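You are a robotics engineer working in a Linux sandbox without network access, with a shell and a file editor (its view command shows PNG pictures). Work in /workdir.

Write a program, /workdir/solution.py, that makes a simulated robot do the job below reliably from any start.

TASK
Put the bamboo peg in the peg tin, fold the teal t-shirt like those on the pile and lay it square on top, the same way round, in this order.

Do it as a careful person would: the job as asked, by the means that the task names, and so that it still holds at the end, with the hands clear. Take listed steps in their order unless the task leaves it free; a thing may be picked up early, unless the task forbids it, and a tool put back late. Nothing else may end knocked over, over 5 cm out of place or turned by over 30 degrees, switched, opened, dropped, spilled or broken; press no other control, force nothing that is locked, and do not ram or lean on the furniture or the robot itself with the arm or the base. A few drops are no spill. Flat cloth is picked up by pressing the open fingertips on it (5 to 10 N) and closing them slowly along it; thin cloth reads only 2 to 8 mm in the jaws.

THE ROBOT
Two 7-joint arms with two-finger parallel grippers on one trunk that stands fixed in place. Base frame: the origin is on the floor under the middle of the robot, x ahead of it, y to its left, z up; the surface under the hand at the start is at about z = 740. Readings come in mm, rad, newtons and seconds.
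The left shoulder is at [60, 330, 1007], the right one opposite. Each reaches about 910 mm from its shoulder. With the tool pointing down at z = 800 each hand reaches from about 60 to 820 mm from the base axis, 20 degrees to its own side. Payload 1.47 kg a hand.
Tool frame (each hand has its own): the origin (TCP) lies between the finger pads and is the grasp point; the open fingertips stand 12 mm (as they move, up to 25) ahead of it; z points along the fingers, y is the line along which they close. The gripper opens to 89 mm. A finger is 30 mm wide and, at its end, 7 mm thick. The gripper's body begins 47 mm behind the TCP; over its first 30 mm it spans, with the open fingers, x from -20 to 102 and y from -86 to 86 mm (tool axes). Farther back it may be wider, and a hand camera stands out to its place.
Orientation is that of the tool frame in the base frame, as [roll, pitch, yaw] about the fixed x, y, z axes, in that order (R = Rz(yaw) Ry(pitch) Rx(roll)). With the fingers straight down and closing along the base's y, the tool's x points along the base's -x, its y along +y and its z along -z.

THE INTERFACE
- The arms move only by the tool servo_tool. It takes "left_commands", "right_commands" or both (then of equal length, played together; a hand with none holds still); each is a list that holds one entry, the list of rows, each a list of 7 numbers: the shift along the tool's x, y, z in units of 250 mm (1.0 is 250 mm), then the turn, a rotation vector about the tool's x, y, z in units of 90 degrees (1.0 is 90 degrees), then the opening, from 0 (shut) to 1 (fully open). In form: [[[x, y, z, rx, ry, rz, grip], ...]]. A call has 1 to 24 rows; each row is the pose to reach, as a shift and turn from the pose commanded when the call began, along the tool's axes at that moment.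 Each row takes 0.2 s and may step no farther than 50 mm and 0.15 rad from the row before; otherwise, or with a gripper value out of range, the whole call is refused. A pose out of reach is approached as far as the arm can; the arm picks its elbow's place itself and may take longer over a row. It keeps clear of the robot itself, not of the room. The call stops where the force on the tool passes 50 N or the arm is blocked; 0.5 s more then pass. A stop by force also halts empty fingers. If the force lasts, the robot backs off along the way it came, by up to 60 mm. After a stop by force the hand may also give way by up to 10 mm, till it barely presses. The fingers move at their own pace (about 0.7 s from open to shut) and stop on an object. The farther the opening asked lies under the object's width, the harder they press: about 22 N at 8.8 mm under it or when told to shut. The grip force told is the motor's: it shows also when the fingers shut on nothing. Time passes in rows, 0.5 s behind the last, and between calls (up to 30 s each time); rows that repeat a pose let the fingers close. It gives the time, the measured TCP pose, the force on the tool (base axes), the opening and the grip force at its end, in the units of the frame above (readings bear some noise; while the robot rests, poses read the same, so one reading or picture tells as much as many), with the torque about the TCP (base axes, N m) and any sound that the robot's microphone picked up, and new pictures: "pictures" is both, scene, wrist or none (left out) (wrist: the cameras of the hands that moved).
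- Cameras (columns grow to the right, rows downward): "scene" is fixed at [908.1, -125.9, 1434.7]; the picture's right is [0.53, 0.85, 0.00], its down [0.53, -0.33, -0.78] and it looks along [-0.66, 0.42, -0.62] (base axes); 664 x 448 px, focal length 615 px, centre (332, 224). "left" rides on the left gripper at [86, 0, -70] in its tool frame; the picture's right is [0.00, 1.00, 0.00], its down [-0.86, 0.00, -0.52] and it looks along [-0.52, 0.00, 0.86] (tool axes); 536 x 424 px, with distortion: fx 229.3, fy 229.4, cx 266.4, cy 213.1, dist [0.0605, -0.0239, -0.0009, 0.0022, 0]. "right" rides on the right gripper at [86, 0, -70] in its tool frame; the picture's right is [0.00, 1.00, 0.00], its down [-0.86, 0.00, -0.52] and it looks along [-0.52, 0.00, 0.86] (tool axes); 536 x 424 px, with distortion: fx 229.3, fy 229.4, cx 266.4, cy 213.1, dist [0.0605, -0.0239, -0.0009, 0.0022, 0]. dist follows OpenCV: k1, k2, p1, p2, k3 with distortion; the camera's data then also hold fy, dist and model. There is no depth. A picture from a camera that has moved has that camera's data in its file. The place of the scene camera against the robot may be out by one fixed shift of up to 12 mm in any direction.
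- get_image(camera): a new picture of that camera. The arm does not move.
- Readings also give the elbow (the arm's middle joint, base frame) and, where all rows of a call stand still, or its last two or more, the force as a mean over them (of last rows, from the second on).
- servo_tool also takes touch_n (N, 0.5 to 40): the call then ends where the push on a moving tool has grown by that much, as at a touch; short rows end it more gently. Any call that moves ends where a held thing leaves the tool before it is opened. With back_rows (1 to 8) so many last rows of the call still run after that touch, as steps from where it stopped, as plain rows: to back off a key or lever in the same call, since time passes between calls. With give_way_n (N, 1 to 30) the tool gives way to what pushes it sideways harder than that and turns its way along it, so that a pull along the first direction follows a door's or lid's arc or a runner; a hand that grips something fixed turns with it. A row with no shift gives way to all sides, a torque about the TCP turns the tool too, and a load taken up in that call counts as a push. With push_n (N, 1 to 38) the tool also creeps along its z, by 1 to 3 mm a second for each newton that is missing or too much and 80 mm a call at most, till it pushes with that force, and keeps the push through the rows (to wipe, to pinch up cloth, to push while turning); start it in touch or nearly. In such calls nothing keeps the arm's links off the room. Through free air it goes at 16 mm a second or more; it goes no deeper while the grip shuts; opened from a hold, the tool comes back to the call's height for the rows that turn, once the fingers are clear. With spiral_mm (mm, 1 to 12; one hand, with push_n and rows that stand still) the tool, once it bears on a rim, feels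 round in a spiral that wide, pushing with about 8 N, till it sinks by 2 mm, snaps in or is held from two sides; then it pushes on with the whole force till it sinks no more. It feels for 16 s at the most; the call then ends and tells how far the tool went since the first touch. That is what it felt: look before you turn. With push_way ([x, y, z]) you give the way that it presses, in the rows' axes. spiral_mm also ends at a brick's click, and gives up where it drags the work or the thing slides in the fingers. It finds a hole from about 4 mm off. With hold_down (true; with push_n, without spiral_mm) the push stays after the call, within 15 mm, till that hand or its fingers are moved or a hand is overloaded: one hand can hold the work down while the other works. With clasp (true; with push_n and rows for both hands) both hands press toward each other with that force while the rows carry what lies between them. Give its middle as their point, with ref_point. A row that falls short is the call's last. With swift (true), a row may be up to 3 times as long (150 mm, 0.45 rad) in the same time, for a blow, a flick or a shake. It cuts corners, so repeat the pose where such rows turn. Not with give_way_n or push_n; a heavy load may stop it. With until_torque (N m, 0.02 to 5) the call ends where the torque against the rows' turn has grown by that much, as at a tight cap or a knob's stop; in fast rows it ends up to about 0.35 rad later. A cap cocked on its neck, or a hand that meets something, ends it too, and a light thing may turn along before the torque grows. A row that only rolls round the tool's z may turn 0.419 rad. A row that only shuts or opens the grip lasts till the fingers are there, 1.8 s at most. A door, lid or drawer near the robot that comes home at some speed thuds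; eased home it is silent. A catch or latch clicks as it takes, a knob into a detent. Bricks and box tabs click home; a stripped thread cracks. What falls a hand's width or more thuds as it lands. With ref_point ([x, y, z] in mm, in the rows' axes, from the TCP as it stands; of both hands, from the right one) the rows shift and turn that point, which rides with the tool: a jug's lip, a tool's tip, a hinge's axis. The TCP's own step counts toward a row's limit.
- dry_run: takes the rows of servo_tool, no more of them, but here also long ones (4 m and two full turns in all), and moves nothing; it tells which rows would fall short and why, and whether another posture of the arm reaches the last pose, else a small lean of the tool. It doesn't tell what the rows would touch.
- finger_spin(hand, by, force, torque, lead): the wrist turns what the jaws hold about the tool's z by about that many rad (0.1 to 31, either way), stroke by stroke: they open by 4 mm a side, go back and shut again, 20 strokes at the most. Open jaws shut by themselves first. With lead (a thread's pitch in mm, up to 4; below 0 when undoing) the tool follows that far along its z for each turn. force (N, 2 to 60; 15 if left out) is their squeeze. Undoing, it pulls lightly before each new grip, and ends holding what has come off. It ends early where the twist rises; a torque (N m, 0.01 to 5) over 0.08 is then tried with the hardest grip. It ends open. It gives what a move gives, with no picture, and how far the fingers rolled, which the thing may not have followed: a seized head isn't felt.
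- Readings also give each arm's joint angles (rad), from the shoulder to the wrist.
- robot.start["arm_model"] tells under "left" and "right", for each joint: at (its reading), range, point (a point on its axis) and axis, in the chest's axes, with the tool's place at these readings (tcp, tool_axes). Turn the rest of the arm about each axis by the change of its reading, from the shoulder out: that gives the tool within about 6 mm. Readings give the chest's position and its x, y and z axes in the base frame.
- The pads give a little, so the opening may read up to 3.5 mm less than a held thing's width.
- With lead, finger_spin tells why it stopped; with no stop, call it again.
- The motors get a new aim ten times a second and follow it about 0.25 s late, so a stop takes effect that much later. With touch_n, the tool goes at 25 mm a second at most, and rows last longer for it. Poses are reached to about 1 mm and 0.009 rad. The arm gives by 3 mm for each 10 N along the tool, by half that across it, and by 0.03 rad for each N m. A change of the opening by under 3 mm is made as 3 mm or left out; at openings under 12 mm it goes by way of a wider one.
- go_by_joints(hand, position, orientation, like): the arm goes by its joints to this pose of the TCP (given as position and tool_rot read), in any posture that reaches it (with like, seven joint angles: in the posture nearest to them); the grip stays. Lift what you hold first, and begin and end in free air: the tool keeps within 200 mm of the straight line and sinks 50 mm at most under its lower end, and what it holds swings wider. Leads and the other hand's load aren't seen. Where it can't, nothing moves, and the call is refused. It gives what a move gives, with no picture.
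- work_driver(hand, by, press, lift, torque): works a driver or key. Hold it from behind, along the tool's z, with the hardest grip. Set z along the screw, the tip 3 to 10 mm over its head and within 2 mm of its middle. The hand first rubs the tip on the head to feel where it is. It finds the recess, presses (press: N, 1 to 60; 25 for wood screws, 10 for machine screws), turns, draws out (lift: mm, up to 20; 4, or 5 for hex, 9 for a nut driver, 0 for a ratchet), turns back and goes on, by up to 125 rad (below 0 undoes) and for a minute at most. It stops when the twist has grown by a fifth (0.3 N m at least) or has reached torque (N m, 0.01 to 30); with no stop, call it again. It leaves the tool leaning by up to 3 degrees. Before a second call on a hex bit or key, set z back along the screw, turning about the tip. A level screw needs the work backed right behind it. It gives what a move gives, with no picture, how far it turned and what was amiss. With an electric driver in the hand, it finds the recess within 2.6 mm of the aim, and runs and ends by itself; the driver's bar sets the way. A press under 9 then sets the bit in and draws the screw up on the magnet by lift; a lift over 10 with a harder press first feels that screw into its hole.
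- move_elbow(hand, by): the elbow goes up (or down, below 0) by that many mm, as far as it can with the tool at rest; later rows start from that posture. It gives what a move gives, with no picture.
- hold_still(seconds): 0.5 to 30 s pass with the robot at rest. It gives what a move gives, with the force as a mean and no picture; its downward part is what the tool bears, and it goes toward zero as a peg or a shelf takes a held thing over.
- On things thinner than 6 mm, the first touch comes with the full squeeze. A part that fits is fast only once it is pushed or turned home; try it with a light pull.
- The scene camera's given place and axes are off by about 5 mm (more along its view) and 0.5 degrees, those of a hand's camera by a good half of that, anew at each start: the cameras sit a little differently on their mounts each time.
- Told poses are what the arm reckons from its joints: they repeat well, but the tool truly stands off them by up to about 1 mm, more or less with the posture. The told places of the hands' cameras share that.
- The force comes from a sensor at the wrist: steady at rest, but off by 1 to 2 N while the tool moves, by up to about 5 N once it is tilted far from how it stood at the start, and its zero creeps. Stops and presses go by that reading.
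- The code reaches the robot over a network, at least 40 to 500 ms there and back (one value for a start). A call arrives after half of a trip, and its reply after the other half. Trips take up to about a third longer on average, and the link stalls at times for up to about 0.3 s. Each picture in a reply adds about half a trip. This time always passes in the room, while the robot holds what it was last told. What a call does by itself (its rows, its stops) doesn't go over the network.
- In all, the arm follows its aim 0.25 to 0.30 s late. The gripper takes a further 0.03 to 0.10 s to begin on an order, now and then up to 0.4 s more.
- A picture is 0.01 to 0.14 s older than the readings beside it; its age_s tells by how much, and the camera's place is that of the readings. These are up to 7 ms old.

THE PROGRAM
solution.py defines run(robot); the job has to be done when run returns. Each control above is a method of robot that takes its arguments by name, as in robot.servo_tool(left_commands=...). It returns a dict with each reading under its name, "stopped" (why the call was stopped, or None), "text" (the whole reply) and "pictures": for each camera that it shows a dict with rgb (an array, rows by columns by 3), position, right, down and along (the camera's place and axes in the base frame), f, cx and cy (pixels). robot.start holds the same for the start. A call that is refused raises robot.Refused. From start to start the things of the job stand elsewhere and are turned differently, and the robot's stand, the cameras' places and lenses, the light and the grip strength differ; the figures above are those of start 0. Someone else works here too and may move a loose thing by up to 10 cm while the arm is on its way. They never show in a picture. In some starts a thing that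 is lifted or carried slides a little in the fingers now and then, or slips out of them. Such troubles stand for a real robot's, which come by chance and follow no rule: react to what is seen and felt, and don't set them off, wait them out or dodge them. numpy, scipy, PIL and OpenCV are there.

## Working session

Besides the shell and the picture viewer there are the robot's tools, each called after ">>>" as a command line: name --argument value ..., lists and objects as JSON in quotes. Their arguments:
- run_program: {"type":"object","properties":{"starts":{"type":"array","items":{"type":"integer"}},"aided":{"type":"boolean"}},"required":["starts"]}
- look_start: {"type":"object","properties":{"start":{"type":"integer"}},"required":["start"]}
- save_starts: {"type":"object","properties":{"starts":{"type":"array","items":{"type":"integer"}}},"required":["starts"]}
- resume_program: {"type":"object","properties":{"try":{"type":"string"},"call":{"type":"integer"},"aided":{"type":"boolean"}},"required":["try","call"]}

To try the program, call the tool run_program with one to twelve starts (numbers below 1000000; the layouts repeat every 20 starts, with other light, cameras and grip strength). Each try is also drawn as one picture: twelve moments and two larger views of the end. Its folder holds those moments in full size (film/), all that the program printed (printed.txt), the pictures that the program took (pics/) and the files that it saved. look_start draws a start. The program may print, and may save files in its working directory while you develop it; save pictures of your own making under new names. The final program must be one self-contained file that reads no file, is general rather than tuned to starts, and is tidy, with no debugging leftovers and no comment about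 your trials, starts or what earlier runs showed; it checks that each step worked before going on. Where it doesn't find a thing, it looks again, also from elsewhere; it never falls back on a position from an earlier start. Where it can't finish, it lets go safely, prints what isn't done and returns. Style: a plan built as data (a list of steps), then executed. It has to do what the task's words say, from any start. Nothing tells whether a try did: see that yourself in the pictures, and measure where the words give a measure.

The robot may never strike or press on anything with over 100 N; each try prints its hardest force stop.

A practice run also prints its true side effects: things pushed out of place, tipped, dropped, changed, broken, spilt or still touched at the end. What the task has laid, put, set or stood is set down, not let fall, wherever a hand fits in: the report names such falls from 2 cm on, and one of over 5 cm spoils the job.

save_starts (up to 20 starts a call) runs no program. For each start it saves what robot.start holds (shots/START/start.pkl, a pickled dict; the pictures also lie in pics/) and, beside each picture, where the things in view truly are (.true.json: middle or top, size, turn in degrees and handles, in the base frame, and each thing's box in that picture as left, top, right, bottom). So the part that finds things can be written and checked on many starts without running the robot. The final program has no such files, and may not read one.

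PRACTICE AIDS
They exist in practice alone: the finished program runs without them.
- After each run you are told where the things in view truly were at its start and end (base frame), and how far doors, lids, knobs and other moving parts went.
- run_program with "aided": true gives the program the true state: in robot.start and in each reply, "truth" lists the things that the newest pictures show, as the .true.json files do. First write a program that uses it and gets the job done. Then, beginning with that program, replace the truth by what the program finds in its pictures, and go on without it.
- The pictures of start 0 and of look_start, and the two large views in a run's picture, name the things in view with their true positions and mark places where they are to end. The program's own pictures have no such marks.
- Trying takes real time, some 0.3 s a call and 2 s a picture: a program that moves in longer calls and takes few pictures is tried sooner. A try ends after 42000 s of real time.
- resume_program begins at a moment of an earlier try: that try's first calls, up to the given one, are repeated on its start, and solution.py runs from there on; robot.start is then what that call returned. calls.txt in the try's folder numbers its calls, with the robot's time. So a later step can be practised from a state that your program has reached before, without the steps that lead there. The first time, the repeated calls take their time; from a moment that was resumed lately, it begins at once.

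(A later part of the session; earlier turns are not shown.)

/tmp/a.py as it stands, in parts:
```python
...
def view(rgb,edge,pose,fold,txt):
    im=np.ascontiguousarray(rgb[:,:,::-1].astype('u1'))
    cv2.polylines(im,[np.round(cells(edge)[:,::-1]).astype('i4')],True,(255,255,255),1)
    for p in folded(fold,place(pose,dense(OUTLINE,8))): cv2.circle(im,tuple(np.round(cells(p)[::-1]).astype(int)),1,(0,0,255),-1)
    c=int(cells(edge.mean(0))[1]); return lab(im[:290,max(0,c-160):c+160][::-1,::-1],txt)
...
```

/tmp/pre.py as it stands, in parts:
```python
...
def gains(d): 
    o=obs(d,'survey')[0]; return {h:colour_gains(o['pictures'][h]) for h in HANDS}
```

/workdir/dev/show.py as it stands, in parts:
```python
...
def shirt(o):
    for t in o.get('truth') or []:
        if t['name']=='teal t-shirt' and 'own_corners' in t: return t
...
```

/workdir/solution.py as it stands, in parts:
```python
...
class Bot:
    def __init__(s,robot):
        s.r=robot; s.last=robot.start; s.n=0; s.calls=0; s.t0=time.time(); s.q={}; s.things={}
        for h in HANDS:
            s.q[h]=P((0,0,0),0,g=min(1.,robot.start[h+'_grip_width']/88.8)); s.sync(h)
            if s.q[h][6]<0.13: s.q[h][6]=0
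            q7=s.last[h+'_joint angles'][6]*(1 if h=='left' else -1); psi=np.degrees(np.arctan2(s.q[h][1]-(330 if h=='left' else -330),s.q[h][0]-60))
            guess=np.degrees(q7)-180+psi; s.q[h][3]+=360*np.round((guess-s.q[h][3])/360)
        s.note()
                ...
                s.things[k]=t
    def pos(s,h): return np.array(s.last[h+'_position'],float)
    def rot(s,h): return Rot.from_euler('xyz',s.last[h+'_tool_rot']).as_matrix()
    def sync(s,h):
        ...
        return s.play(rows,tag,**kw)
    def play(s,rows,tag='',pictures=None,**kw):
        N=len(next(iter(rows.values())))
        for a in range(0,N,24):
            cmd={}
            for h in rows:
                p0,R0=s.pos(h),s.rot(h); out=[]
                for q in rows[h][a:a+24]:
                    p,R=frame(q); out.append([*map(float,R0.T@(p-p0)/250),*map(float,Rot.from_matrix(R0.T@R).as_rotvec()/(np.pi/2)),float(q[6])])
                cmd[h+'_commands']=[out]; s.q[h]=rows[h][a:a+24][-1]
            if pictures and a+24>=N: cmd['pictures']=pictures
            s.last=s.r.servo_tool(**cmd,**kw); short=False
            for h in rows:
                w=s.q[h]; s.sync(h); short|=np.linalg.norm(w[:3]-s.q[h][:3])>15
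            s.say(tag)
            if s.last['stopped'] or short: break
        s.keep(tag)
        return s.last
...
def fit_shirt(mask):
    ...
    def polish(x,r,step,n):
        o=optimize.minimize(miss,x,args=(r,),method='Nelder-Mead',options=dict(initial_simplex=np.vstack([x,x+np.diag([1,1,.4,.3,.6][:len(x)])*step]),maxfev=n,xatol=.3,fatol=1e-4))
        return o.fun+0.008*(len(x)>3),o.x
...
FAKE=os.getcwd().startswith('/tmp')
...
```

```bash
mkdir -p /workdir/src; cd /workdir; cat > src/a_base.py <<'E'
"""Put the peg in its tin, then open out the teal t-shirt, fold it and lay it on the pile.

Lengths are in mm and angles in degrees. A spot is (x, y, angle) on the table; a point in a
spot's own axes is (s, t), with s along its angle and t to the left of that. The shirt's spot
lies at the top of its collar and points to the hem. A pose of a hand is (x, y, z, yaw,
lean x, lean y, opening): where the shut fingertips are, and how far they point off the vertical.
"""
import itertools
from collections import namedtuple

import cv2
import numpy as np
from scipy import ndimage, optimize
from scipy.spatial.transform import Rotation

TABLE = 740.0
PEG, TIN, PILE, BOARD = (80, 17, 16), (124, 89, 40), (224, 182, 20), (260, 210, 9)
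PILE_TOP = TABLE + 51
PACKET_LENGTH, PACKET_WIDTH = 226.0, 186.0

SEAM, HEM, CUFF = 163.0, 428.0, np.array([110.0, 253.0])
HALF_SHIRT = np.array([(13, 0), (10, 30), (0, 52), (9, 64), (28, 110), (56, 165), CUFF,
                       (200, 207), (183, SEAM), (HEM, SEAM), (HEM, 0)])
SHIRT = np.vstack([HALF_SHIRT, HALF_SHIRT[-2:0:-1] * [1, -1]])
# The shirt laid down by a cuff and the opposite hem corner, from the middle of that diagonal.
DIAGONAL = np.array([(-45, -280), (70, -280), (175, -230), (235, -135), (270, 85), (180, 115),
                     (150, 85), (-35, 250), (-50, 100)])

HANDS = ("left", "right")
SIDE = {"left": 1, "right": -1}
SHOULDER = {hand: np.array([60.0, 330.0 * SIDE[hand], 1007.0]) for hand in HANDS}
TIP, WRIST, FULL_OPENING = 24.5, 235.0, 89.0
FINGERS_DOWN = np.diag([-1.0, 1.0, -1.0])
CLEAR_ROWS = 238  # the fingers show below this row of a hand's picture

CELL, CORNER = 2.0, np.array([150.0, -700.0])
GRID = np.dstack(np.meshgrid(np.arange(CORNER[0], 900, CELL), np.arange(CORNER[1], 640, CELL),
                             indexing="ij"))


class Setback(Exception):
    """A step has not worked."""


class Missed(Setback):
    """A grip came up empty, with nothing else disturbed."""


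# ---------------------------------------------------------------- plane geometry

def unit(degrees):
    return np.array([np.cos(np.radians(degrees)), np.sin(np.radians(degrees))])


def angle_of(v):
    return np.degrees(np.arctan2(v[1], v[0]))


def wrap(degrees, near=0.0, period=360.0):
    return near + (degrees - near + period / 2) % period - period / 2


def distance(a, b):
    return np.linalg.norm(np.subtract(a[:2], b[:2]))


def place(spot, st):
    st = np.asarray(st, float)
    return spot[:2] + st[..., :1] * unit(spot[2]) + st[..., 1:] * unit(spot[2] + 90)


def local(spot, xy):
    d = np.asarray(xy) - spot[:2]
    return np.stack([d @ unit(spot[2]), d @ unit(spot[2] + 90)], -1)


def rectangle(spot, size, grow=0.0):
    return place(spot, np.array([(1, 1), (1, -1), (-1, -1), (-1, 1)]) * (np.array(size[:2]) / 2 + grow))


def gap(spot, size, xy):
    """How far the points lie outside a rectangle (below zero: inside it)."""
    out = np.abs(local(spot, xy)) - np.array(size[:2]) / 2
    return np.linalg.norm(np.maximum(out, 0), axis=-1) + np.minimum(out.max(-1), 0)


def dense(polygon, step):
    loop = np.vstack([polygon, polygon[:1]])
    length = np.r_[0, np.cumsum(np.linalg.norm(np.diff(loop, axis=0), axis=1))]
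    at = np.arange(0, length[-1], step)
    return np.c_[np.interp(at, length, loop[:, 0]), np.interp(at, length, loop[:, 1])]


def beyond(crease, xy):
    """How far the points lie past a crease (direction of its normal, offset along that)."""
    return xy @ unit(crease[0]) - crease[1]


def folded(crease, xy):
    return xy - 2 * np.maximum(beyond(crease, xy), 0)[..., None] * unit(crease[0])


def farthest(points, direction):
    """Middle of the points that lie farthest in a direction."""
    reach = points @ direction
    return points[reach > reach.max() - 4].mean(0)


def simplex_search(cost, start, steps, **options):
    options["initial_simplex"] = np.vstack([start, start + np.diag(steps)])
    found = optimize.minimize(cost, start, method="Nelder-Mead", options=dict(xatol=0.3, **options))
    return found.fun, found.x


# ---------------------------------------------------------------- cameras and top views

def project(picture, points):
    d = np.asarray(points, float) - picture["position"]
    depth = d @ picture["along"]
    x, y = (d @ picture[axis] / np.maximum(depth, 1) for axis in ("right", "down"))
    k1, k2, p1, p2, k3 = picture["dist"]
    r2 = x * x + y * y
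    scale = 1 + r2 * (k1 + r2 * (k2 + r2 * k3))
    u = picture["f"] * (x * scale + 2 * p1 * x * y + p2 * (r2 + 2 * x * x)) + picture["cx"]
    v = picture["fy"] * (y * scale + p1 * (r2 + 2 * y * y) + 2 * p2 * x * y) + picture["cy"]
    ahead = (depth > 1) & (r2 < 3)
    return np.where(ahead, u, -1e4), np.where(ahead, v, -1e4)


def rays(picture, pixels):
    lens = np.array([[picture["f"], 0, picture["cx"]], [0, picture["fy"], picture["cy"]], [0, 0, 1]])
    flat = cv2.undistortPoints(np.asarray(pixels, float).reshape(-1, 1, 2), lens,
                               np.asarray(picture["dist"], float))[:, 0]
    d = flat[:, :1] * picture["right"] + flat[:, 1:] * picture["down"] + picture["along"]
    return d / np.linalg.norm(d, axis=1, keepdims=True)


def crossing(origins, directions):
    """The largest miss of some rays from the point nearest to them all, and that point."""
    across = [np.eye(3) - np.outer(d, d) for d in directions]
    point = np.linalg.lstsq(sum(across), sum(a @ o for a, o in zip(across, origins)), rcond=None)[0]
    return max(np.linalg.norm(a @ (point - o)) for a, o in zip(across, origins)), point


def from_above(picture, image, z):
    """An image of that picture laid on the grid at height z, and the cells that it shows."""
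    u, v = project(picture, np.dstack([GRID, np.full(GRID.shape[:2], z)]))
    shown = (u > 1) & (u < image.shape[1] - 2) & (v > 1) & (v < CLEAR_ROWS)
    return cv2.remap(image, u.astype("f4"), v.astype("f4"), cv2.INTER_LINEAR), shown


def mosaic(pictures, z):
    rgb, least = np.zeros(GRID.shape[:2] + (3,), np.float32), np.full(GRID.shape[:2], np.inf)
    for picture in pictures:
        top, shown = from_above(picture, picture["rgb"], z)
        slant = np.linalg.norm(GRID - picture["position"][:2], axis=-1)
        better = shown & (slant < least)
        rgb[better], least[better] = top[better], slant[better]
    return rgb, np.isfinite(least)


def colour_gains(picture):
    """Gains that give the table's wood one standard colour, whatever the camera's cast."""
    top, shown = from_above(picture, picture["rgb"], TABLE)
    colours = top[shown & (GRID[..., 0] > 250)].astype(float)
    return np.array([165, 117, 75]) / np.median(colours[colours[:, 0] > 1.1 * colours[:, 1]], axis=0)


def channels(rgb, blur):
    return np.moveaxis(cv2.GaussianBlur(rgb.astype(np.float32), (0, 0), blur), -1, 0)


def cells_in(polygon):
    corners = np.round((polygon - CORNER)[:, ::-1] / CELL * 8).astype(np.int32)
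    return cv2.fillPoly(np.zeros(GRID.shape[:2], np.uint8), [corners], 1, shift=3) > 0


def blobs(mask, least_area):
    labels, _ = ndimage.label(mask)
    areas = np.bincount(labels.ravel()) * CELL ** 2
    return [labels == i for i in np.nonzero(areas > least_area)[0] if i]


def borders(mask):
    found = cv2.findContours(mask.astype(np.uint8), cv2.RETR_EXTERNAL, cv2.CHAIN_APPROX_NONE)[0]
    return [ndimage.gaussian_filter1d(b[:, 0].astype(float), 1.1, axis=0, mode="wrap") for b in found]


def outline(mask):
    return max(borders(mask), key=len)[:, ::-1] * CELL + CORNER


# ---------------------------------------------------------------- finding things

def tealness(rgb):
    r, g, b = channels(rgb, 0.8)
    return (np.minimum(g, 1.2 * b) - r) / (r + g + b + 60)


def teal_mask(rgb):
    teal = tealness(rgb)
    labels, _ = ndimage.label(teal > 0.02)
    cores = np.unique(labels[ndimage.binary_erosion(teal > 0.10)])
    return np.isin(labels, cores[cores > 0]) & ndimage.binary_dilation(teal > 0.05, iterations=2)


def pale_mask(rgb, teal):
    r, _, b = np.moveaxis(rgb.astype(np.float32), -1, 0)
    return (b > 0.72 * r) & (r > 1.6 * np.median(r[teal])) & ~teal


def cloth_mask(rgb):
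    """Teal cloth together with the print on it."""
    teal = teal_mask(rgb)
    if not teal.any():
        return teal
    printed = pale_mask(rgb, teal) & ndimage.binary_closing(teal, iterations=10)
    return ndimage.binary_opening(ndimage.binary_fill_holes(teal | printed))


def print_on(rgb, cloth):
    """The points of the white print that show on this cloth in a top view."""
    return GRID[pale_mask(rgb, teal_mask(rgb)) & ndimage.binary_erosion(cloth, iterations=3)]


def yellow_mask(rgb):
    r, g, b = channels(rgb, 1.0) + 5
    tone = np.log(g / b) - 0.8 * np.log(r / g)
    wood = np.median(tone[(r > 1.1 * g) & (g > 35)])
    return ndimage.binary_opening((tone > wood + 0.3) & (r > 0.95 * g) & (g > 25))


def bounding_box(mask):
    middle, size, turn = cv2.minAreaRect(GRID[mask].astype(np.float32))
    return np.array([*middle, turn + 90 * (size[1] > size[0])])


def nearest_view(pictures, spot):
    return min(pictures, key=lambda p: distance(p["position"] + 300 * p["along"], spot))


def fit_box(picture, mask, spot, size, base=TABLE):
    """The share of a blob that an upright box misses where it covers it best, and that spot."""
    def filled(points, shift=0):
        blank = np.zeros((CLEAR_ROWS, mask.shape[1]), np.uint8)
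        return cv2.fillConvexPoly(blank, cv2.convexHull(points), 1, shift=shift) > 0

    def shadow(at):
        u, v = project(picture, [(*xy, z) for xy in rectangle(at, size) for z in (base, base + size[2])])
        return filled(np.round(np.c_[u, v] * 8).astype(np.int32), 3)

    labels, _ = ndimage.label(mask[:CLEAR_ROWS])
    under = labels[shadow(spot) & (labels > 0)]
    if not len(under):
        return 1.0, spot
    blob = filled(cv2.findNonZero((labels == np.bincount(under).argmax()).astype(np.uint8)))
    for step in (10, 3):
        miss, spot = simplex_search(lambda at: (shadow(at) ^ blob).sum() / blob.sum(), spot, [step] * 3, fatol=1e-3)
    return miss, spot


def best_fit(fits):
    miss, spot = min(fits, key=lambda fit: fit[0], default=(1.0, None))
    return np.array([*spot[:2], wrap(spot[2])]) if miss < 0.22 else None


def find_tin(pictures):
    fits = []
    for blob in blobs(yellow_mask(mosaic(pictures, TABLE + 25)[0]), 3000):
        spot = bounding_box(blob)
        picture = nearest_view(pictures, spot)
        fits += [fit_box(picture, yellow_mask(picture["rgb"]), spot + [0, 0, turn], TIN) for turn in (0, 90)]
    return best_fit(fits)


def find_pile(pictures):
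    """The spot of the pile's top shirt, pointing from its print to its collar."""
    rgb, fits = mosaic(pictures, PILE_TOP - 3)[0], []
    for blob in blobs(cloth_mask(rgb), 25000):
        spot, white = bounding_box(blob), print_on(rgb, blob)
        if len(white) * CELL ** 2 > 1000:
            spot[2] = max(spot[2] + 90 * np.arange(4), key=lambda a: unit(a) @ (spot[:2] - white.mean(0)))
            picture = nearest_view(pictures, spot)
            fits.append(fit_box(picture, cloth_mask(picture["rgb"]), spot, PILE, PILE_TOP - 25))
    return best_fit(fits)


def find_peg(pictures, z=TABLE + 12):
    """The spot of the bar of the peg's size that is darkest against all around it."""
    rgb, shown = mosaic(pictures, z)
    hidden = ~shown | (tealness(rgb) > 0.04) | (GRID[..., 0] < 195)
    light = np.where(hidden, 0, np.log(rgb[..., 0] + 12)).astype(np.float32)
    window = np.moveaxis(np.mgrid[-28:29, -28:29] * CELL, 0, -1)

    def mean(image, turn, middle, half_size):
        patch = (abs(local(np.array([0, 0, turn]), window) - middle) < half_size).all(-1).astype(np.float32)
        return cv2.filter2D(image, -1, patch / patch.sum())

    found = []
    for turn in range(0, 180, 10):
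        bar = np.max([mean(light, turn, (s, 0), (7, 6)) for s in (-30, -15, 15, 30)], axis=0)
        around = np.min([mean(light, turn, (s, t), (18, 3)) for s in (-20, 20) for t in (-18, 18)]
                        + [mean(light, turn, (s, 0), (3, 7)) for s in (-49, 49)], axis=0)
        contrast = np.where(mean(hidden.astype(np.float32), turn, (0, 0), (40, 8)) > 0.01, 0, around - bar)
        cell = np.unravel_index(contrast.argmax(), contrast.shape)
        found.append((contrast[cell], (around[cell] + bar[cell]) / 2, np.array([*GRID[cell], turn])))
    contrast, threshold, spot = max(found, key=lambda f: f[0])
    if contrast < 0.15:
        return None
    points = GRID[cells_in(rectangle(spot, PEG, 7)) & (light < threshold)]
    axis = np.linalg.eigh(np.cov(points.T))[1][:, 1]
    along = (points - points.mean(0)) @ axis
    return np.array([*(points.mean(0) + axis * (along.min() + along.max()) / 2), angle_of(axis)])


def find_shirt(pictures, pile, z=TABLE + 5):
    """Footprint of the loose shirt: the cells that every picture of them takes for cloth."""
    cloth, shown_once = ~cells_in(rectangle(pile, PILE, 14)), False
    for picture in pictures:
        top, shown = from_above(picture, cloth_mask(picture["rgb"][:CLEAR_ROWS + 4]).astype(np.float32), z)
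        cloth, shown_once = cloth & ((top > 0.5) | ~shown), shown_once | shown
    return max(blobs(ndimage.binary_opening(cloth & shown_once, iterations=2), 4000), key=np.sum, default=None)


def loose_ends(mask):
    """Tips of a footprint, each with the way into the cloth; the most prominent comes first."""
    edge, span = dense(outline(mask), 3.0), 12
    inward = ndimage.uniform_filter1d(edge, 2 * span + 1, axis=0, mode="wrap") - edge
    sharpness = np.linalg.norm(inward, axis=1)
    inward /= sharpness[:, None] + 1e-6
    convex = ndimage.map_coordinates(mask, ((edge + 8 * inward - CORNER) / CELL).T, order=0)
    peaks = sharpness == ndimage.maximum_filter1d(sharpness, span + 1, mode="wrap")
    offset = edge - GRID[mask].mean(0)
    merit = np.linalg.norm(offset, axis=1) + 4 * sharpness - 0.2 * offset[:, 1]
    return [(edge[i], inward[i]) for i in np.argsort(-merit) if convex[i] and peaks[i] and sharpness[i] > 5]


def hanging_tips(picture, top):
    """Rays to the downward tips of the cloth that hangs from a point, the lowest first."""
    r, g, b = channels(picture["rgb"][:CLEAR_ROWS + 12], 0.8)
    cloth = ndimage.binary_opening((g > r + 1) & (g > 0.92 * b) & (r < 140))
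    normal, tips = np.r_[top[:2] - picture["position"][:2], 0], []
    for border in borders(cloth):
        d = rays(picture, border)
        points = picture["position"] + d * (normal @ normal / (d @ normal))[:, None]
        z = points[:, 2]
        lowest = (z == ndimage.minimum_filter1d(z, 31, mode="wrap")) & (border[:, 1] < CLEAR_ROWS + 6)
        if len(border) > 40:
            tips += [(z[i], d[i]) for i in np.nonzero(lowest)[0]
                     if z[i] > top[2] - 560 and distance(points[i], top) < 190]
    return [d for _, d in sorted(tips, key=lambda tip: tip[0])[:5]]


def find_hanging_corner(pictures, top):
    """The lowest tip that all pictures agree on; of two about as low, the one nearer the robot."""
    origins = [picture["position"] for picture in pictures]
    matches = [crossing(origins, match) for match in itertools.product(*(hanging_tips(p, top) for p in pictures))]
    found = [(miss, tip) for miss, tip in matches if miss < 12 and distance(tip, top) < 170]
    return min(found, key=lambda f: f[1][2] + 0.3 * f[1][0] + 2 * f[0], default=(0, None))[1]


def fit_shirt(mask):
    """Fit the flat shirt, folded along one line, to a footprint: share missed, spot and crease."""
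    edge, pattern = outline(mask), dense(SHIRT, 6.0)
    middle = edge.mean(0)
    edge = edge - middle

    def drawn(polygons, cell, origin=-400.0):
        image = np.zeros((int(800 / cell),) * 2, np.uint8)
        for polygon in polygons:
            cv2.fillPoly(image, [np.round((polygon - origin) / cell * 16).astype(np.int32)], 1, shift=4)
        return image

    seen = {cell: drawn([edge], cell) for cell in (4.0, 2.0)}

    def miss(x, cell=4.0):
        points = place(x[:3], pattern)
        past, normal = beyond(x[3:], points)[:, None], unit(x[3])
        halves = [points - np.maximum(past, 0) * normal, points - (past + np.maximum(past, 0)) * normal]
        return cv2.countNonZero(drawn(halves, cell) ^ seen[cell]) / cv2.countNonZero(seen[cell])

    def seeds(start, end):
        """Best rough fits with the crease along one side of the footprint's hull."""
        turn = angle_of(end - start) + 90
        turn += 180 * (start @ unit(turn) < 0)
        crease = np.array([turn, start @ unit(turn) + 4])
        opened = drawn([edge, edge - 2 * beyond(crease, edge)[:, None] * unit(turn)], 8.0)
        opened, found = np.pad(opened.astype(np.float32), 25), []
        for heading in range(0, 360, 8):
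            shape = place(np.array([0, 0, heading]), SHIRT)
            low, (width, height) = shape.min(0), (np.ptp(shape, axis=0) / 8 + 2).astype(int)
            stencil = drawn([shape], 8.0, low)[:height, :width].astype(np.float32)
            cover = cv2.matchTemplate(opened, stencil, cv2.TM_CCORR)
            peaks = np.argwhere((cover == ndimage.maximum_filter(cover, 3)) & (cover >= 0.97 * cover.max()))
            found += [np.r_[8 * peak[::-1] - 600 - low, heading, crease] for peak in peaks[::1 + len(peaks) // 8]]
        return sorted(found, key=miss)[:5]

    def polished(starts, cell, step):
        steps = step * np.array([1, 1, 0.4, 0.3, 0.6])
        fits = [simplex_search(lambda x: miss(x, cell), x, steps, maxfev=200, fatol=1e-4) for x in starts]
        return sorted(fits, key=lambda fit: fit[0])

    hull = cv2.approxPolyDP(cv2.convexHull(edge.astype(np.float32)), 7, True)[:, 0].astype(float)
    sides = sorted(zip(hull, np.roll(hull, -1, 0)), key=lambda side: -distance(*side))[:3]
    rough = polished(sorted((x for side in sides for x in seeds(*side)), key=miss)[:10], 4.0, 12)
    share, x = polished([x for _, x in rough[:2]], 2.0, 5)[0]
    return share, x[:3] + [*middle, 0], x[3:] + [0, middle @ unit(x[3])]


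def side_edges(st, rows):
    """The right and left edges of a footprint, given in a spot's axes, at these values of s."""
    bands = [st[abs(st[:, 0] - s) < 5, 1] for s in rows]
    if not all(map(len, bands)):
        raise Setback("the shirt is not as long as it should be")
    return np.array([(band.min(), band.max()) for band in bands]).T


def aligned(spot, points, rows, t):
    """The spot moved onto the straight line through (rows, t), at the near end of the points."""
    slope, offset = np.polyfit(rows, t, 1)
    line = np.r_[place(spot, (0, offset)), spot[2] + np.degrees(np.arctan(slope))]
    return np.r_[place(line, (local(line, points)[:, 0].min(), 0)), line[2]]


# ---------------------------------------------------------------- moving the arms

def pose(xy, z, yaw, lean=(0, 0), opening=0.0):
    return np.array([*xy[:2], z, yaw, *lean, opening], float)


def changed(q, shift=(0, 0), rise=0.0, z=None, yaw=None, lean=None, opening=None):
    return pose(q[:2] + shift, (q[2] if z is None else z) + rise, q[3] if yaw is None else yaw,
                q[4:6] if lean is None else lean, q[6] if opening is None else opening)


def leaning(lean):
    return Rotation.from_rotvec([lean[1], -lean[0], 0], degrees=True).as_matrix()


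def tool_frame(q):
    axes = leaning(q[4:6]) @ Rotation.from_euler("z", q[3], degrees=True).as_matrix() @ FINGERS_DOWN
    return q[:3] - TIP * axes[:, 2], axes


def bearing(hand, xy):
    return angle_of(np.asarray(xy[:2]) - SHOULDER[hand][:2])


def easy_yaw(hand, xy, yaw, period=180.0):
    """Of the yaws that come to the same, the one that turns the last joint least."""
    return wrap(yaw, bearing(hand, xy) - 180, period)


def within_reach(hand, q):
    """The pose, leant as far as it takes to keep the wrist at a workable distance from the shoulder."""
    outward = unit(bearing(hand, q))
    for _ in range(60):
        reach = np.linalg.norm(q[:3] - WRIST * tool_frame(q)[1][:, 2] - SHOULDER[hand])
        if 280 <= reach <= 688:
            break
        q = changed(q, lean=q[4:6] + outward * np.sign(reach - 500))
    return q


def tip_shortfall(opening):
    """How much less far the fingertips reach at this opening than when they are shut."""
    return TIP - np.interp(opening * FULL_OPENING, [0, 22, 44, 67, 89], [24.5, 25.3, 23.7, 19.5, 12.2])


class Arms:
    """Both arms, moved along lists of poses, and their cameras."""

    def __init__(self, robot):
        self.robot, self.gains = robot, {}
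        self.pose = {hand: pose((0, 0), 0, -180, opening=1.0) for hand in HANDS}
        self.read(robot.start)

    def read(self, reply):
        self.reply = reply
        for hand, last in self.pose.items():
            tcp, axes = self.tool(hand)
            fingers = axes[:, 2]
            lean = unit(angle_of(fingers)) * np.degrees(np.arccos(np.clip(-fingers[2], -1, 1)))
            yaw = wrap(angle_of((leaning(lean).T @ axes @ FINGERS_DOWN)[:, 0]), last[3])
            tips = tcp + TIP * fingers
            self.pose[hand] = pose(tips, tips[2], yaw, lean, last[6])

    def tool(self, hand):
        return (np.array(self.reply[hand + "_position"], float),
                Rotation.from_euler("xyz", self.reply[hand + "_tool_rot"]).as_matrix())

    def width(self, hand):
        return self.reply[hand + "_grip_width"]

    def holds(self, hand):
        return self.pose[hand][6] == 0 and self.width(hand) > 0.8

    def picture(self, hand):
        picture = self.robot.get_image(camera=hand)["pictures"][hand]
        if hand not in self.gains:
            self.gains[hand] = colour_gains(picture)
        return {**picture, "rgb": (picture["rgb"] * self.gains[hand]).clip(0, 255).astype(np.uint8)}

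    def rows_to(self, goals, step):
        """Steps from where the hands are through the goals, each short enough for one row."""
        def short(a, b):
            (p, axes), (p2, axes2) = tool_frame(a), tool_frame(b)
            return (np.linalg.norm(p2 - p) <= step and abs(b - a)[3:6].max() < 12
                    and np.trace(axes.T @ axes2) > 1 + 2 * unit(8)[0])

        rows, at = [], self.pose
        for goal in goals:
            for count in itertools.count(1):
                lines = {hand: np.linspace(at[hand], goal[hand], count + 1) for hand in goal}
                if all(short(a, b) for line in lines.values() for a, b in zip(line, line[1:])):
                    break
            rows += [{hand: changed(lines[hand][i + 1], opening=goal[hand][6]) for hand in goal} for i in range(count)]
            at = goal
        return rows

    def play(self, rows, options):
        for hand in rows[0]:
            tcp, axes = self.tool(hand)
            commands = []
            for row in rows:
                p, turned = tool_frame(row[hand])
                turn = Rotation.from_matrix(axes.T @ turned).as_rotvec(degrees=True)
                commands.append(np.r_[axes.T @ (p - tcp) / 250, turn / 90, row[hand][6]].tolist())
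            options = {**options, hand + "_commands": [commands]}
        reply = self.robot.servo_tool(**options)
        self.pose.update(rows[-1])
        self.read(reply)

    def move(self, ways, step=48.0, **options):
        """Take the hands together through their lists of poses; False if a touch has ended that."""
        ways = {hand: [within_reach(hand, q) for q in way] for hand, way in ways.items()}
        goals = [{hand: way[min(i, len(way) - 1)] for hand, way in ways.items()}
                 for i in range(max(map(len, ways.values())))]
        for _ in range(8):
            rows = self.rows_to(goals, step)
            self.play(rows[:24], options)
            goals = rows[24:]
            if self.reply["stopped"] and "touch_n" not in options:
                raise Setback(self.reply["stopped"])
            if self.reply["stopped"] or not goals:
                return not self.reply["stopped"]
        raise Setback("an arm cannot get there")

    def by_joints(self, hand, q):
        """Go to a pose in free air so as to arrive with the elbow up."""
        tcp, axes = tool_frame(q)
        towards = bearing(hand, q)
        like = np.radians([-SIDE[hand] * towards, 5, 0, 100, 0, 75, SIDE[hand] * (q[3] + 180 - towards)])
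        reply = self.robot.go_by_joints(hand=hand, position=tcp.tolist(), like=like.tolist(),
                                        orientation=Rotation.from_matrix(axes).as_euler("xyz").tolist())
        self.pose[hand] = changed(q, opening=self.pose[hand][6])
        self.read(reply)

    def look(self, places, z=1190.0):
        """Pictures of the table from hands that are held over these places."""
        goals = {hand: within_reach(hand, pose(xy, z, -180, opening=float(not self.holds(hand))))
                 for hand, xy in places.items()}
        try:
            self.move({hand: [changed(self.pose[hand], z=max(self.pose[hand][2], 860)), q] for hand, q in goals.items()})
        except Setback:
            pass
        for hand, q in goals.items():
            if np.linalg.norm((self.pose[hand] - q)[:4]) > 20 or abs(self.reply[hand + "_joint angles"][2]) > 0.8:
                self.by_joints(hand, q)
        return [self.picture(hand) for hand in places]

    def pinch(self, grips):
        """Press the open fingertips on cloth and close them along it.

        For each hand: its open pose at the table, and the way to the finger that is to stay put.
        """
        self.move({hand: [changed(self.pose[hand], z=max(self.pose[hand][2], 860), opening=q[6]), changed(q, z=860)]
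                   for hand, (q, _) in grips.items()})
        ways = {}
        for hand, (q, anchor) in grips.items():
            travel = np.asarray(anchor, float) * q[6] * 42
            ways[hand] = [changed(q, rise=rise) for rise in (70, 45, 20, 8)] + [changed(q, rise=-tip_shortfall(q[6]))] * 2
            ways[hand] += [changed(q, travel * (1 - left), -tip_shortfall(q[6] * left), opening=q[6] * max(left - 0.25, 0))
                           for left in (1, 0.75, 0.5, 0.25, 0, 0)]
        self.move(ways)
        if not all(map(self.holds, grips)):
            raise Missed("the fingers have shut on nothing")

    def carry(self, ways, step=48.0):
        """Move hands that hold something, and make sure that they still do."""
        self.move(ways, step)
        if not all(map(self.holds, ways)):
            raise Setback("it has slipped from the fingers")

    def release(self, sweeps, opening=0.4):
        """Open the fingers while they sweep aside, which lays the held edge flat, and rise."""
        self.move({hand: [changed(self.pose[hand], np.multiply(sweep, share), rise, opening=opening)
                          for share, rise in ((0.15, 0), (0.3, 0), (0.6, 1), (0.9, 8), (1, 40), (1, 80))]
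                   for hand, sweep in sweeps.items()})


E
cat > src/b_steps.py <<'E'
# ---------------------------------------------------------------- the job

LOOKOUTS = [{"left": (470, 330), "right": (470, -230)}, {"left": (540, 150), "right": (520, -420)},
            {"left": (400, 480), "right": (420, 0)}]
HANGING_FROM = np.array([430.0, -10.0, 1470.0])
NIP = 0.45  # opening with which flat cloth is pinched
TAB = 19.0  # how far from the middle of that opening the cloth leaves the shut fingers
SHOULDER_GRIP = np.array([78.0, 174.0])
HEM_DROP = 756.0
STRETCH = False
FIRST_FOLD = 92.0
HEM_EXIT = 138.0
PACKET_NIP, PACKET_BITE, PACKET_HANDS = 0.6, 38.0, {"right": 0}


class Job:
    """The arms, and what is known so far of the things on the table."""

    def __init__(self, robot):
        self.arms = Arms(robot)
        self.tin = self.pile = self.shirt = self.footprint = None
        self.grips, self.span, self.peg_taken = {}, 0.0, False

    def search(self, name, find):
        """Look from one place after another till a thing is found."""
        for places in LOOKOUTS:
            found = find(self.arms.look(places, 1170))
            if found is not None:
                return found
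        raise Setback(f"the {name} is not in sight")

    def see_shirt(self, middle, z=TABLE + 5):
        """Take the footprint of the shirt that lies about here; gives its points and those of its print."""
        pictures = self.arms.look({hand: (middle[0] + 60, middle[1] + 150 * SIDE[hand]) for hand in HANDS})
        self.footprint = find_shirt(pictures, self.pile, z)
        if self.footprint is None:
            raise Setback("the shirt is not where it was laid")
        return GRID[self.footprint], print_on(mosaic(pictures, z)[0], self.footprint)

    def free_spot(self, shape, wanted, spots):
        """The spot nearest to the wanted one at which a shape keeps clear of the tin and the pile."""
        edge = dense(shape, 12.0)

        def cost(spot):
            points = place(spot, edge)
            crowding = (2 * max(35 - gap(self.tin, TIN, points).min(), 0) ** 2
                        + max(25 - gap(self.pile, BOARD, points).min(), 0) ** 2)
            return crowding + abs(spot - wanted) @ [2, 0.5, 8]

        return min((np.array(spot, float) for spot in itertools.product(*spots)), key=cost)

    def let_go(self):
        """Lower whatever is held to the table, open the fingers and lift the hands clear."""
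        arms = self.arms
        for hand in HANDS:
            q = arms.pose[hand]
            if q[6] < 1:
                low = changed(q, z=min(q[2], TABLE + 30), lean=(0, 0)) if arms.holds(hand) else q
                try:
                    arms.move({hand: [low, changed(low, opening=0.5), changed(low, z=max(low[2], 880), opening=0.5)]})
                except (Setback, arms.robot.Refused):
                    arms.move({hand: [changed(arms.pose[hand], opening=0.5)]})


def find_things(job):
    for hand, xy in LOOKOUTS[0].items():
        job.arms.by_joints(hand, pose(xy, 1170, -180))
    job.tin, job.pile = job.search("tin", find_tin), job.search("pile", find_pile)


def take_peg(job):
    arms, peg = job.arms, job.search("peg", find_peg)
    for _ in range(4):
        arms.move({"left": [pose(peg, TABLE + 130, easy_yaw("left", peg, peg[2]), opening=0.6)]})
        expected, peg = peg, find_peg([arms.picture("left")])
        if peg is None:
            raise Setback("the peg is no longer there")
        if distance(peg, expected) < 15:
            break
    q = pose(peg, TABLE + 3, wrap(peg[2], arms.pose["left"][3], 180), opening=0.6)
    arms.move({"left": [changed(q, rise=47), q]})
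    arms.move({"left": [changed(q, opening=0)] * 2})
    if not 8 < arms.width("left") < 26:
        raise Setback("the peg is not between the fingers")
    job.peg_taken = True
    arms.carry({"left": [changed(q, rise=50, opening=0)]})


def lower_peg_into_tin(job):
    arms = job.arms
    for _ in range(4):
        expected = job.tin
        arms.carry({"left": [pose(expected, TABLE + 53, easy_yaw("left", expected, expected[2]))]})
        job.tin = find_tin([arms.picture("left")])
        if job.tin is None:
            job.tin = job.search("tin", find_tin)
        elif distance(job.tin, expected) < 20:
            break
    q = pose(job.tin, TABLE + 53, wrap(job.tin[2], arms.pose["left"][3], 180))
    arms.carry({"left": [q, changed(q, z=TABLE + 19)]})
    arms.move({"left": [changed(q, z=TABLE + 4)]}, step=4, touch_n=4)
    q = changed(arms.pose["left"], opening=0.34)
    arms.move({"left": [q, q, changed(q, z=TABLE + 60)]})


def peg_is_in_tin(job):
    arms = job.arms
    q = pose(job.tin, TABLE + 160, easy_yaw("left", job.tin, job.tin[2]), opening=1.0)
    arms.move({"left": [changed(arms.pose["left"], z=q[2]), q]})
    peg = find_peg([arms.picture("left")], TABLE + 16)
    return peg is not None and gap(job.tin, TIN, peg[:2]) < -10


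def put_peg_in_tin(job):
    if job.peg_taken and peg_is_in_tin(job):
        return
    take_peg(job)
    lower_peg_into_tin(job)
    if not peg_is_in_tin(job):
        raise Setback("the peg does not show in the tin")


def watching_pose(x, y, z):
    """The left hand, level and pointing at the hanging shirt, with its camera underneath."""
    return pose((x, y), z, -90, (0, -86), 0.8)


def lift_by_loose_end(job):
    arms, top = job.arms, HANGING_FROM
    ends = loose_ends(job.search("shirt", lambda pictures: find_shirt(pictures, job.pile)))
    if not ends:
        raise Setback("the shirt shows no end to take")
    tip, inward = ends[0]
    yaw = easy_yaw("right", tip, angle_of(inward), 360)
    arms.move({"left": [pose((430, 330), 1100, -135, opening=1.0), watching_pose(350, 270, 1000)],
               "right": [pose(tip, 950, yaw, opening=1.0)]})
    close_up = find_shirt([arms.picture("right")], job.pile)
    nearby = [end for end, _ in loose_ends(close_up) if distance(end, tip) < 25] if close_up is not None else []
    if not nearby:
        raise Setback("the shirt has been moved")
    xy = min(nearby, key=lambda end: distance(end, tip)) + 19 * inward
    arms.pinch({"right": (pose(xy, TABLE, yaw, opening=0.55), (0, 0))})
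    turn = -90 - yaw
    arms.carry({"right": [pose(xy, 980, yaw), pose(top, 1200, yaw + 0.4 * turn, (0, 15)),
                          pose(top, 1380, yaw + 0.95 * turn, (0, 50))] + [pose(top, top[2], -90, (0, 80))] * 7})


def catch_hanging_corner(job):
    arms, top = job.arms, HANGING_FROM
    for back in (0, 30, 60):
        pictures = []
        for x in (340, 490, 415):
            arms.move({"left": [watching_pose(x, 240 + back, 922)]})
            pictures.append(arms.picture("left"))
        corner = find_hanging_corner(pictures, top)
        if corner is None:
            continue
        held = corner + 12 * (top - corner) / np.linalg.norm(top - corner)
        q = pose(held - [0, 15, 0], held[2] - 4, -90, (0, -75), 0.8)
        below = [changed(q, (0, 100), -45), changed(q, rise=-50), changed(q, rise=-25), q]
        arms.move({"left": below + [changed(q, rise=0.3 * i, opening=0.8 * (i < 2)) for i in range(1, 6)]})
        if arms.holds("left"):
            job.span = np.linalg.norm(top - held)
            return
        arms.move({"left": [q, q] + below[::-1]})
    raise Setback("the hanging corner could not be caught")


def spread_along_diagonal(job):
    arms = job.arms
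    spot = job.free_spot(DIAGONAL, (390, 30, 0), (range(270, 411, 20), range(-60, 260, 10), range(-20, 21, 5)))
    start = dict(arms.pose)
    middle = (start["left"][:3] + start["right"][:3]) / 2
    ways = {hand: [] for hand in HANDS}
    for hand, slant in (("left", -12), ("right", 40)):
        side = SIDE[hand]
        for share in (0.25, 0.5, 0.75, 1):
            up, across = unit(90 * share)
            p = middle + (np.r_[place(spot, (130, 0)), 1150] - middle) * share - [0, 0, 50 * up * across]
            p += side * (job.span - 25) / 2 * np.r_[across * unit(spot[2] + 90), -up]
            ways[hand].append(pose(p, p[2], -90 + spot[2] * share, (0, start[hand][5] * (1 - share) + slant * share)))
        for s, z, slant in ((295, 1070, 28), (290, 980, 20), (155, 838, 10), (0, HEM_DROP if side > 0 else 762, 5)):
            lean = unit(spot[2] + 90) * slant * (-0.4 if side > 0 else 1)
            ways[hand].append(pose(place(spot, (s, side * (job.span / 2 - 3))), z, -90 + spot[2], lean))
    arms.carry(ways)
    arms.release({hand: unit(spot[2] + 90) * 14 * SIDE[hand] for hand in HANDS}, NIP)
    job.shirt = spot


def find_side_seam(job):
    """Check that the shirt lies open but for one corner, and choose grips at both ends of its free side."""
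    points, _ = job.see_shirt(place(job.shirt, (115, 0)))
    miss, spot, crease = fit_shirt(job.footprint)

    def on_table(st, side):
        return folded(crease, place(spot, np.multiply(st, [1, side])))

    side = min((1, -1), key=lambda k: beyond(crease, on_table(CUFF, k)))
    shoulder = on_table(SHOULDER_GRIP, side)
    along, outward = ((on_table(SHOULDER_GRIP + step, side) - shoulder) for step in np.eye(2))
    if miss > 0.22 or wrap(angle_of(outward) - angle_of(along)) > 0:
        raise Setback("the shirt has not come open")
    cuff = on_table(CUFF, side)
    seen = min((end for end, _ in loose_ends(job.footprint)), key=lambda end: distance(end, cuff))
    if distance(seen, cuff) < 30:
        shoulder += (seen - cuff) / 2
    corner = farthest(points, (along + outward) / 2 ** 0.5)
    job.grips = {"left": corner - 15 * along - 4 * outward, "right": shoulder}
    job.shirt = np.array([*job.shirt[:2], wrap(angle_of(along), 140)]), job.shirt
    job.axis, job.shirt = job.shirt[0][2], job.shirt[1]


def flap_way(spot, side, s, t, crease, start, yaw, slants):
    """The arc on which a hand takes the cloth at (s, t) over a crease that runs along the shirt."""
    radius, outward = t - crease - 6, side * unit(spot[2] + 90)
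    way = []
    for turn in np.linspace(start, 180, 11):
        out, up = unit(turn)
        way.append(pose(place(spot, (s, side * (crease + 6 + radius * out))), TABLE + 5 + 0.85 * radius * up + turn / 22,
                        yaw, -outward * out * slants[out < 0]))
    return way


def turn_over_and_fold_left(job):
    """Hang the shirt by its side, trail it face down over the table and fold that side back."""
    arms, axis = job.arms, job.axis
    shape = np.vstack([SHIRT[SHIRT[:, 1] < FIRST_FOLD], [(HEM, FIRST_FOLD + 15), (20, FIRST_FOLD + 15)]][::1])
    shape = np.c_[SHIRT[:, 0], np.minimum(SHIRT[:, 1], FIRST_FOLD + 20)]
    spot = job.free_spot(shape, (245, 0, 8), (range(215, 266, 10), range(-60, 260, 8), range(-8, 13, 4)))
    inward = unit(axis + 90)
    yaws = {"left": easy_yaw("left", job.grips["left"], (axis - 180)) if axis > 135 else axis - 180, "right": axis - 180}
    arms.pinch({hand: (pose(xy, TABLE - 0.5, yaws[hand], opening=NIP), inward * (hand == "left"))
                for hand, xy in job.grips.items()})
    hem, shoulder = arms.pose["left"][:2], arms.pose["right"][:2]
    length = np.sqrt(distance(hem, shoulder) ** 2 - (SHOULDER_GRIP[1] - HEM_EXIT) ** 2) - 3
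    t_held = {"left": HEM_EXIT, "right": SHOULDER_GRIP[1] - TAB}

    def in_air(xy, z, heading, share):
        return {hand: pose(xy + SIDE[hand] * unit(heading) * length / 2, z + t_held[hand],
                           yaws[hand] + (spot[2] - axis) * share) for hand in HANDS}

    def follow(stations, step=48.0):
        arms.carry({hand: [station[hand] for station in stations] for hand in HANDS}, step)

    middle, centre, high = (hem + shoulder) / 2, place(spot, (245, -40)), PILE_TOP + CUFF[1] + 10
    goal, turn = place(spot, (245, -283)), spot[2] + 20 - axis
    follow([in_air(middle + 40 * inward, TABLE, axis, 0), in_air(0.6 * middle + 0.4 * centre, high - 130, axis + 0.2 * turn, 0.2),
            in_air(centre, high, axis + 0.5 * turn, 0.5), in_air(centre, high, axis + 0.85 * turn, 0.85)])
    if STRETCH:
        q, apart = arms.pose["left"], unit(axis + 0.85 * turn)
        arms.move({"left": [changed(q, 36 * apart)]}, step=3, touch_n=3.5)
        length += (arms.pose["left"] - q)[:2] @ apart - 5
    follow([in_air(goal, high, axis + turn, 1)] * 3)

    stations, across = [], unit(spot[2] + 90)
    for touching, slope, slack in ((-CUFF[1], 90, (-33, 47)), (-SEAM, 90, (42, 27)), (-60, 68, (25, 25)),
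                                   (30, 48, (8, 8)), (72, 38, (0, 0))):
        out, up = unit(slope)
        t = {hand: touching - behind + (t_held[hand] - touching) * out for hand, behind in zip(HANDS, slack)}
        half = np.sqrt(length ** 2 - (1 - out) * (t["left"] - t["right"]) ** 2) / 2
        s = {hand: SHOULDER_GRIP[0] + length / 2 + SIDE[hand] * half for hand in HANDS}
        stations.append({hand: pose(place(spot, (s[hand], t[hand])), TABLE + 4 + (t_held[hand] - touching) * up,
                                    yaws[hand] + spot[2] - axis, across * (90 - slope) * slant)
                         for hand, slant in zip(HANDS, (-0.15, 0.25))})
    follow(stations, 40)
    arms.carry({hand: flap_way(spot, 1, s[hand], t_held[hand], FIRST_FOLD, 50, yaws[hand] + spot[2] - axis, (slant, 28))
                for hand, slant in zip(HANDS, (10, -18))})
    arms.release({hand: -28 * across for hand in HANDS})
    job.shirt = spot


def find_right_side(job):
    """Check the first fold, and choose the second crease and grips on the hem and the cuff."""
    points, white = job.see_shirt(place(job.shirt, (215, -20)))
    st = local(job.shirt, points)
    rows = np.linspace(st[:, 0].min() + 70, st[:, 0].max() - 40, 20)
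    right, left = side_edges(st, rows)
    first = np.mean((left - right)[10:]) - SEAM
    width = np.clip(2 * first, PACKET_WIDTH - 10, PACKET_WIDTH + 10)
    job.shirt = aligned(job.shirt, points, rows, left - width / 2)
    job.crease = width / 2 + 5
    st = local(job.shirt, points)
    job.grips = {"left": farthest(st, unit(-45)) + [-16, 4], "right": farthest(st[st[:, 0] < 230], unit(-85)) + [4, 7]}
    if len(white) > 100 or not 50 < first < 125 or st[:, 0].max() < 380:
        raise Setback("the shirt does not lie flat on its face")


def fold_right(job):
    arms, spot = job.arms, job.shirt
    yaw, inward = spot[2] - 180, unit(spot[2] + 90)
    arms.pinch({hand: (pose(place(spot, st), TABLE - 0.5, yaw, opening=NIP), inward) for hand, st in job.grips.items()})
    arms.carry({hand: flap_way(spot, -1, s, -t - TAB, job.crease, 24, yaw, (10, 28 if hand == "left" else 8))
                for hand, (s, t) in job.grips.items()})
    arms.release({hand: 28 * inward for hand in HANDS})


def find_hem(job):
    """Check that the shirt is now a straight strip, and find the middle of its hem."""
    points, _ = job.see_shirt(place(job.shirt, (215, 0)), TABLE + 8)
    st = local(job.shirt, points)
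    rows = np.linspace(st[:, 0].min() + 45, st[:, 0].max() - 20, 24)
    right, left = side_edges(st, rows)
    job.shirt = aligned(job.shirt, points, rows[:14], (left + right)[:14] / 2)
    st = local(job.shirt, points)
    end = np.percentile(st[:, 0], 99.3)
    job.hem = np.array([end, side_edges(st, [end - 35, end - 20]).mean()])
    if not PACKET_WIDTH - 50 < np.min(left - right) or np.max(left - right) > PACKET_WIDTH + 60:
        raise Setback("the sides are not folded in evenly")


def fold_in_half(job):
    arms, spot, (end, middle) = job.arms, job.shirt, job.hem
    along, across = unit(spot[2]), unit(spot[2] + 90)
    yaws = {hand: spot[2] - 180 + 80 * SIDE[hand] for hand in HANDS}
    arms.pinch({hand: (pose(place(spot, (end - 8, middle + 58 * SIDE[hand])), TABLE + 2, yaws[hand],
                            -10 * SIDE[hand] * across, 0.5), -along) for hand in HANDS})
    start, stop = end - 29, 2 * (PACKET_LENGTH + 8) - end + 29
    ways = {hand: [] for hand in HANDS}
    for hand, turn in itertools.product(HANDS, np.linspace(15, 180, 12)):
        share = (1 - unit(turn)[0]) / 2
        xy = place(spot, (start + (stop - start) * share, middle * (1 - share) + 58 * SIDE[hand]))
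        z = TABLE + 4 + 24 * share + 0.42 * (start - stop) * unit(turn)[1]
        ways[hand].append(pose(xy, z, yaws[hand], 6 * share * along - 10 * SIDE[hand] * across))
    arms.carry(ways)
    arms.release({hand: -28 * along for hand in HANDS})


def find_packet(job):
    """Check the size of the packet, find the middle of its fold and see once more where the pile is."""
    points, _ = job.see_shirt(place(job.shirt, (150, 0)), TABLE + 12)
    st = local(job.shirt, points)
    near, far = st[:, 0].min(), np.percentile(st[:, 0], 99)
    job.fold, job.length = np.array([far, side_edges(st, [far - 50, far - 35, far - 20]).mean()]), far - near
    if abs(job.length - PACKET_LENGTH) > 50:
        raise Setback("the packet is not of the pile's size")
    pile = find_pile(job.arms.look({"right": job.pile[:2] + [20, 0]}, 1080))
    job.pile = job.search("pile", find_pile) if pile is None else pile


def lay_on_pile(job):
    """Lift the packet by its fold and trail it onto the pile, collar first, which turns it face up."""
    arms, spot, pile = job.arms, job.shirt, job.pile
    along, opened = unit(spot[2]), PACKET_NIP * FULL_OPENING
    turn = {hand: -180 + 80 * np.sign(t) if t else -270 for hand, t in PACKET_HANDS.items()}

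    def slant(at, t):
        return -10 * np.sign(t) * unit(at[2] + 90)

    arms.pinch({hand: (pose(place(spot, job.fold + [opened / 2 - PACKET_BITE, t]), TABLE + 5, spot[2] + turn[hand],
                            slant(spot, t) - 8 * along, PACKET_NIP), -along) for hand, t in PACKET_HANDS.items()})
    hanging = job.length - PACKET_BITE + 5
    high = PILE_TOP + hanging + 20
    far = job.length / 2
    lift = ((0.85, TABLE + 0.5 * hanging), (0.5, TABLE + 0.87 * hanging), (0.2, TABLE + hanging), (0.2, high))
    arms.carry({hand: [pose(place(spot, (job.fold[0] - PACKET_BITE - hanging * (1 - share), job.fold[1] + t)), z,
                            spot[2] + turn[hand], slant(spot, t)) for share, z in lift]
                for hand, t in PACKET_HANDS.items()}, 35)
    arms.carry({hand: [pose(place(pile, (far + 50, -t * -1)), high, pile[2] + turn[hand], slant(pile, t))] * 4
                for hand, t in PACKET_HANDS.items()}, 35)
    ways = {hand: [] for hand in PACKET_HANDS}
    for laid, slope, slack in ((0.05, 90, 35), (0.27, 80, 28), (0.52, 65, 14), (0.77, 45, 4), (1, 0, 0)):
        out, up = unit(slope) * hanging * (1 - laid)
        for hand, t in PACKET_HANDS.items():
            ways[hand].append(pose(place(pile, (far + slack - hanging * laid - out, t)), PILE_TOP + up + 14 * laid,
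                                   pile[2] + turn[hand], slant(pile, t) + 20 * laid * unit(pile[2])))
    arms.carry(ways, 35)
    arms.release({hand: -40 * unit(pile[2]) for hand in PACKET_HANDS}, 0.5)


def check_pile(job):
    job.arms.look({"left": (470, 200), "right": job.pile[:2] + [20, 0]}, 1080)


Step = namedtuple("Step", "name action back_to")
OPEN_OUT = lift_by_loose_end
PLAN = [
    Step("find the tin and the pile", find_things, find_things),
    Step("put the peg in the tin", put_peg_in_tin, put_peg_in_tin),
    Step("lift the shirt by a loose end", lift_by_loose_end, OPEN_OUT),
    Step("catch the opposite corner", catch_hanging_corner, OPEN_OUT),
    Step("spread the shirt", spread_along_diagonal, OPEN_OUT),
    Step("find its side seam", find_side_seam, OPEN_OUT),
    Step("turn it over and fold one side in", turn_over_and_fold_left, OPEN_OUT),
    Step("find its other side", find_right_side, OPEN_OUT),
    Step("fold the other side in", fold_right, OPEN_OUT),
    Step("find its hem", find_hem, OPEN_OUT),
    Step("fold it in half", fold_in_half, OPEN_OUT),
    Step("find the packet", find_packet, OPEN_OUT),
    Step("lay it on the pile", lay_on_pile, OPEN_OUT),
    Step("check the pile", check_pile, OPEN_OUT),
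]
MOST_SETBACKS = 8


def run(robot):
    job, actions, index, setbacks = Job(robot), [step.action for step in PLAN], 0, 0
    while index < len(PLAN):
        step = PLAN[index]
        try:
            step.action(job)
            index += 1
        except (Setback, robot.Refused) as trouble:
            print(f"Could not {step.name}: {trouble}")
            job.let_go()
            setbacks += 1
            if setbacks > MOST_SETBACKS:
                print("Not done: " + "; ".join(step.name for step in PLAN[index:]))
                return
            measured_before = isinstance(trouble, Missed) and step.action is not OPEN_OUT
            index = index - 1 if measured_before else actions.index(step.back_to)
E
cat > src/z_dev.py <<'E'


# ======== development hooks
import os, sys, time, pickle, traceback
_F=open('log.txt','w'); _T0=time.time(); _N=[0,0]; _J=[None]; _TRUE={}
np.set_printoptions(precision=1,suppress=True,linewidth=200)
def log(*a): print(*a,file=_F,flush=True)
START=int(os.getcwd().split('start')[-1].split('_')[0]); FAKE=os.getcwd().startswith('/tmp')
def _step():
    f=sys._getframe(1); names=[]
    while f: names.append(f.f_code.co_name); f=f.f_back
    acts=[s.action.__name__ for s in PLAN]
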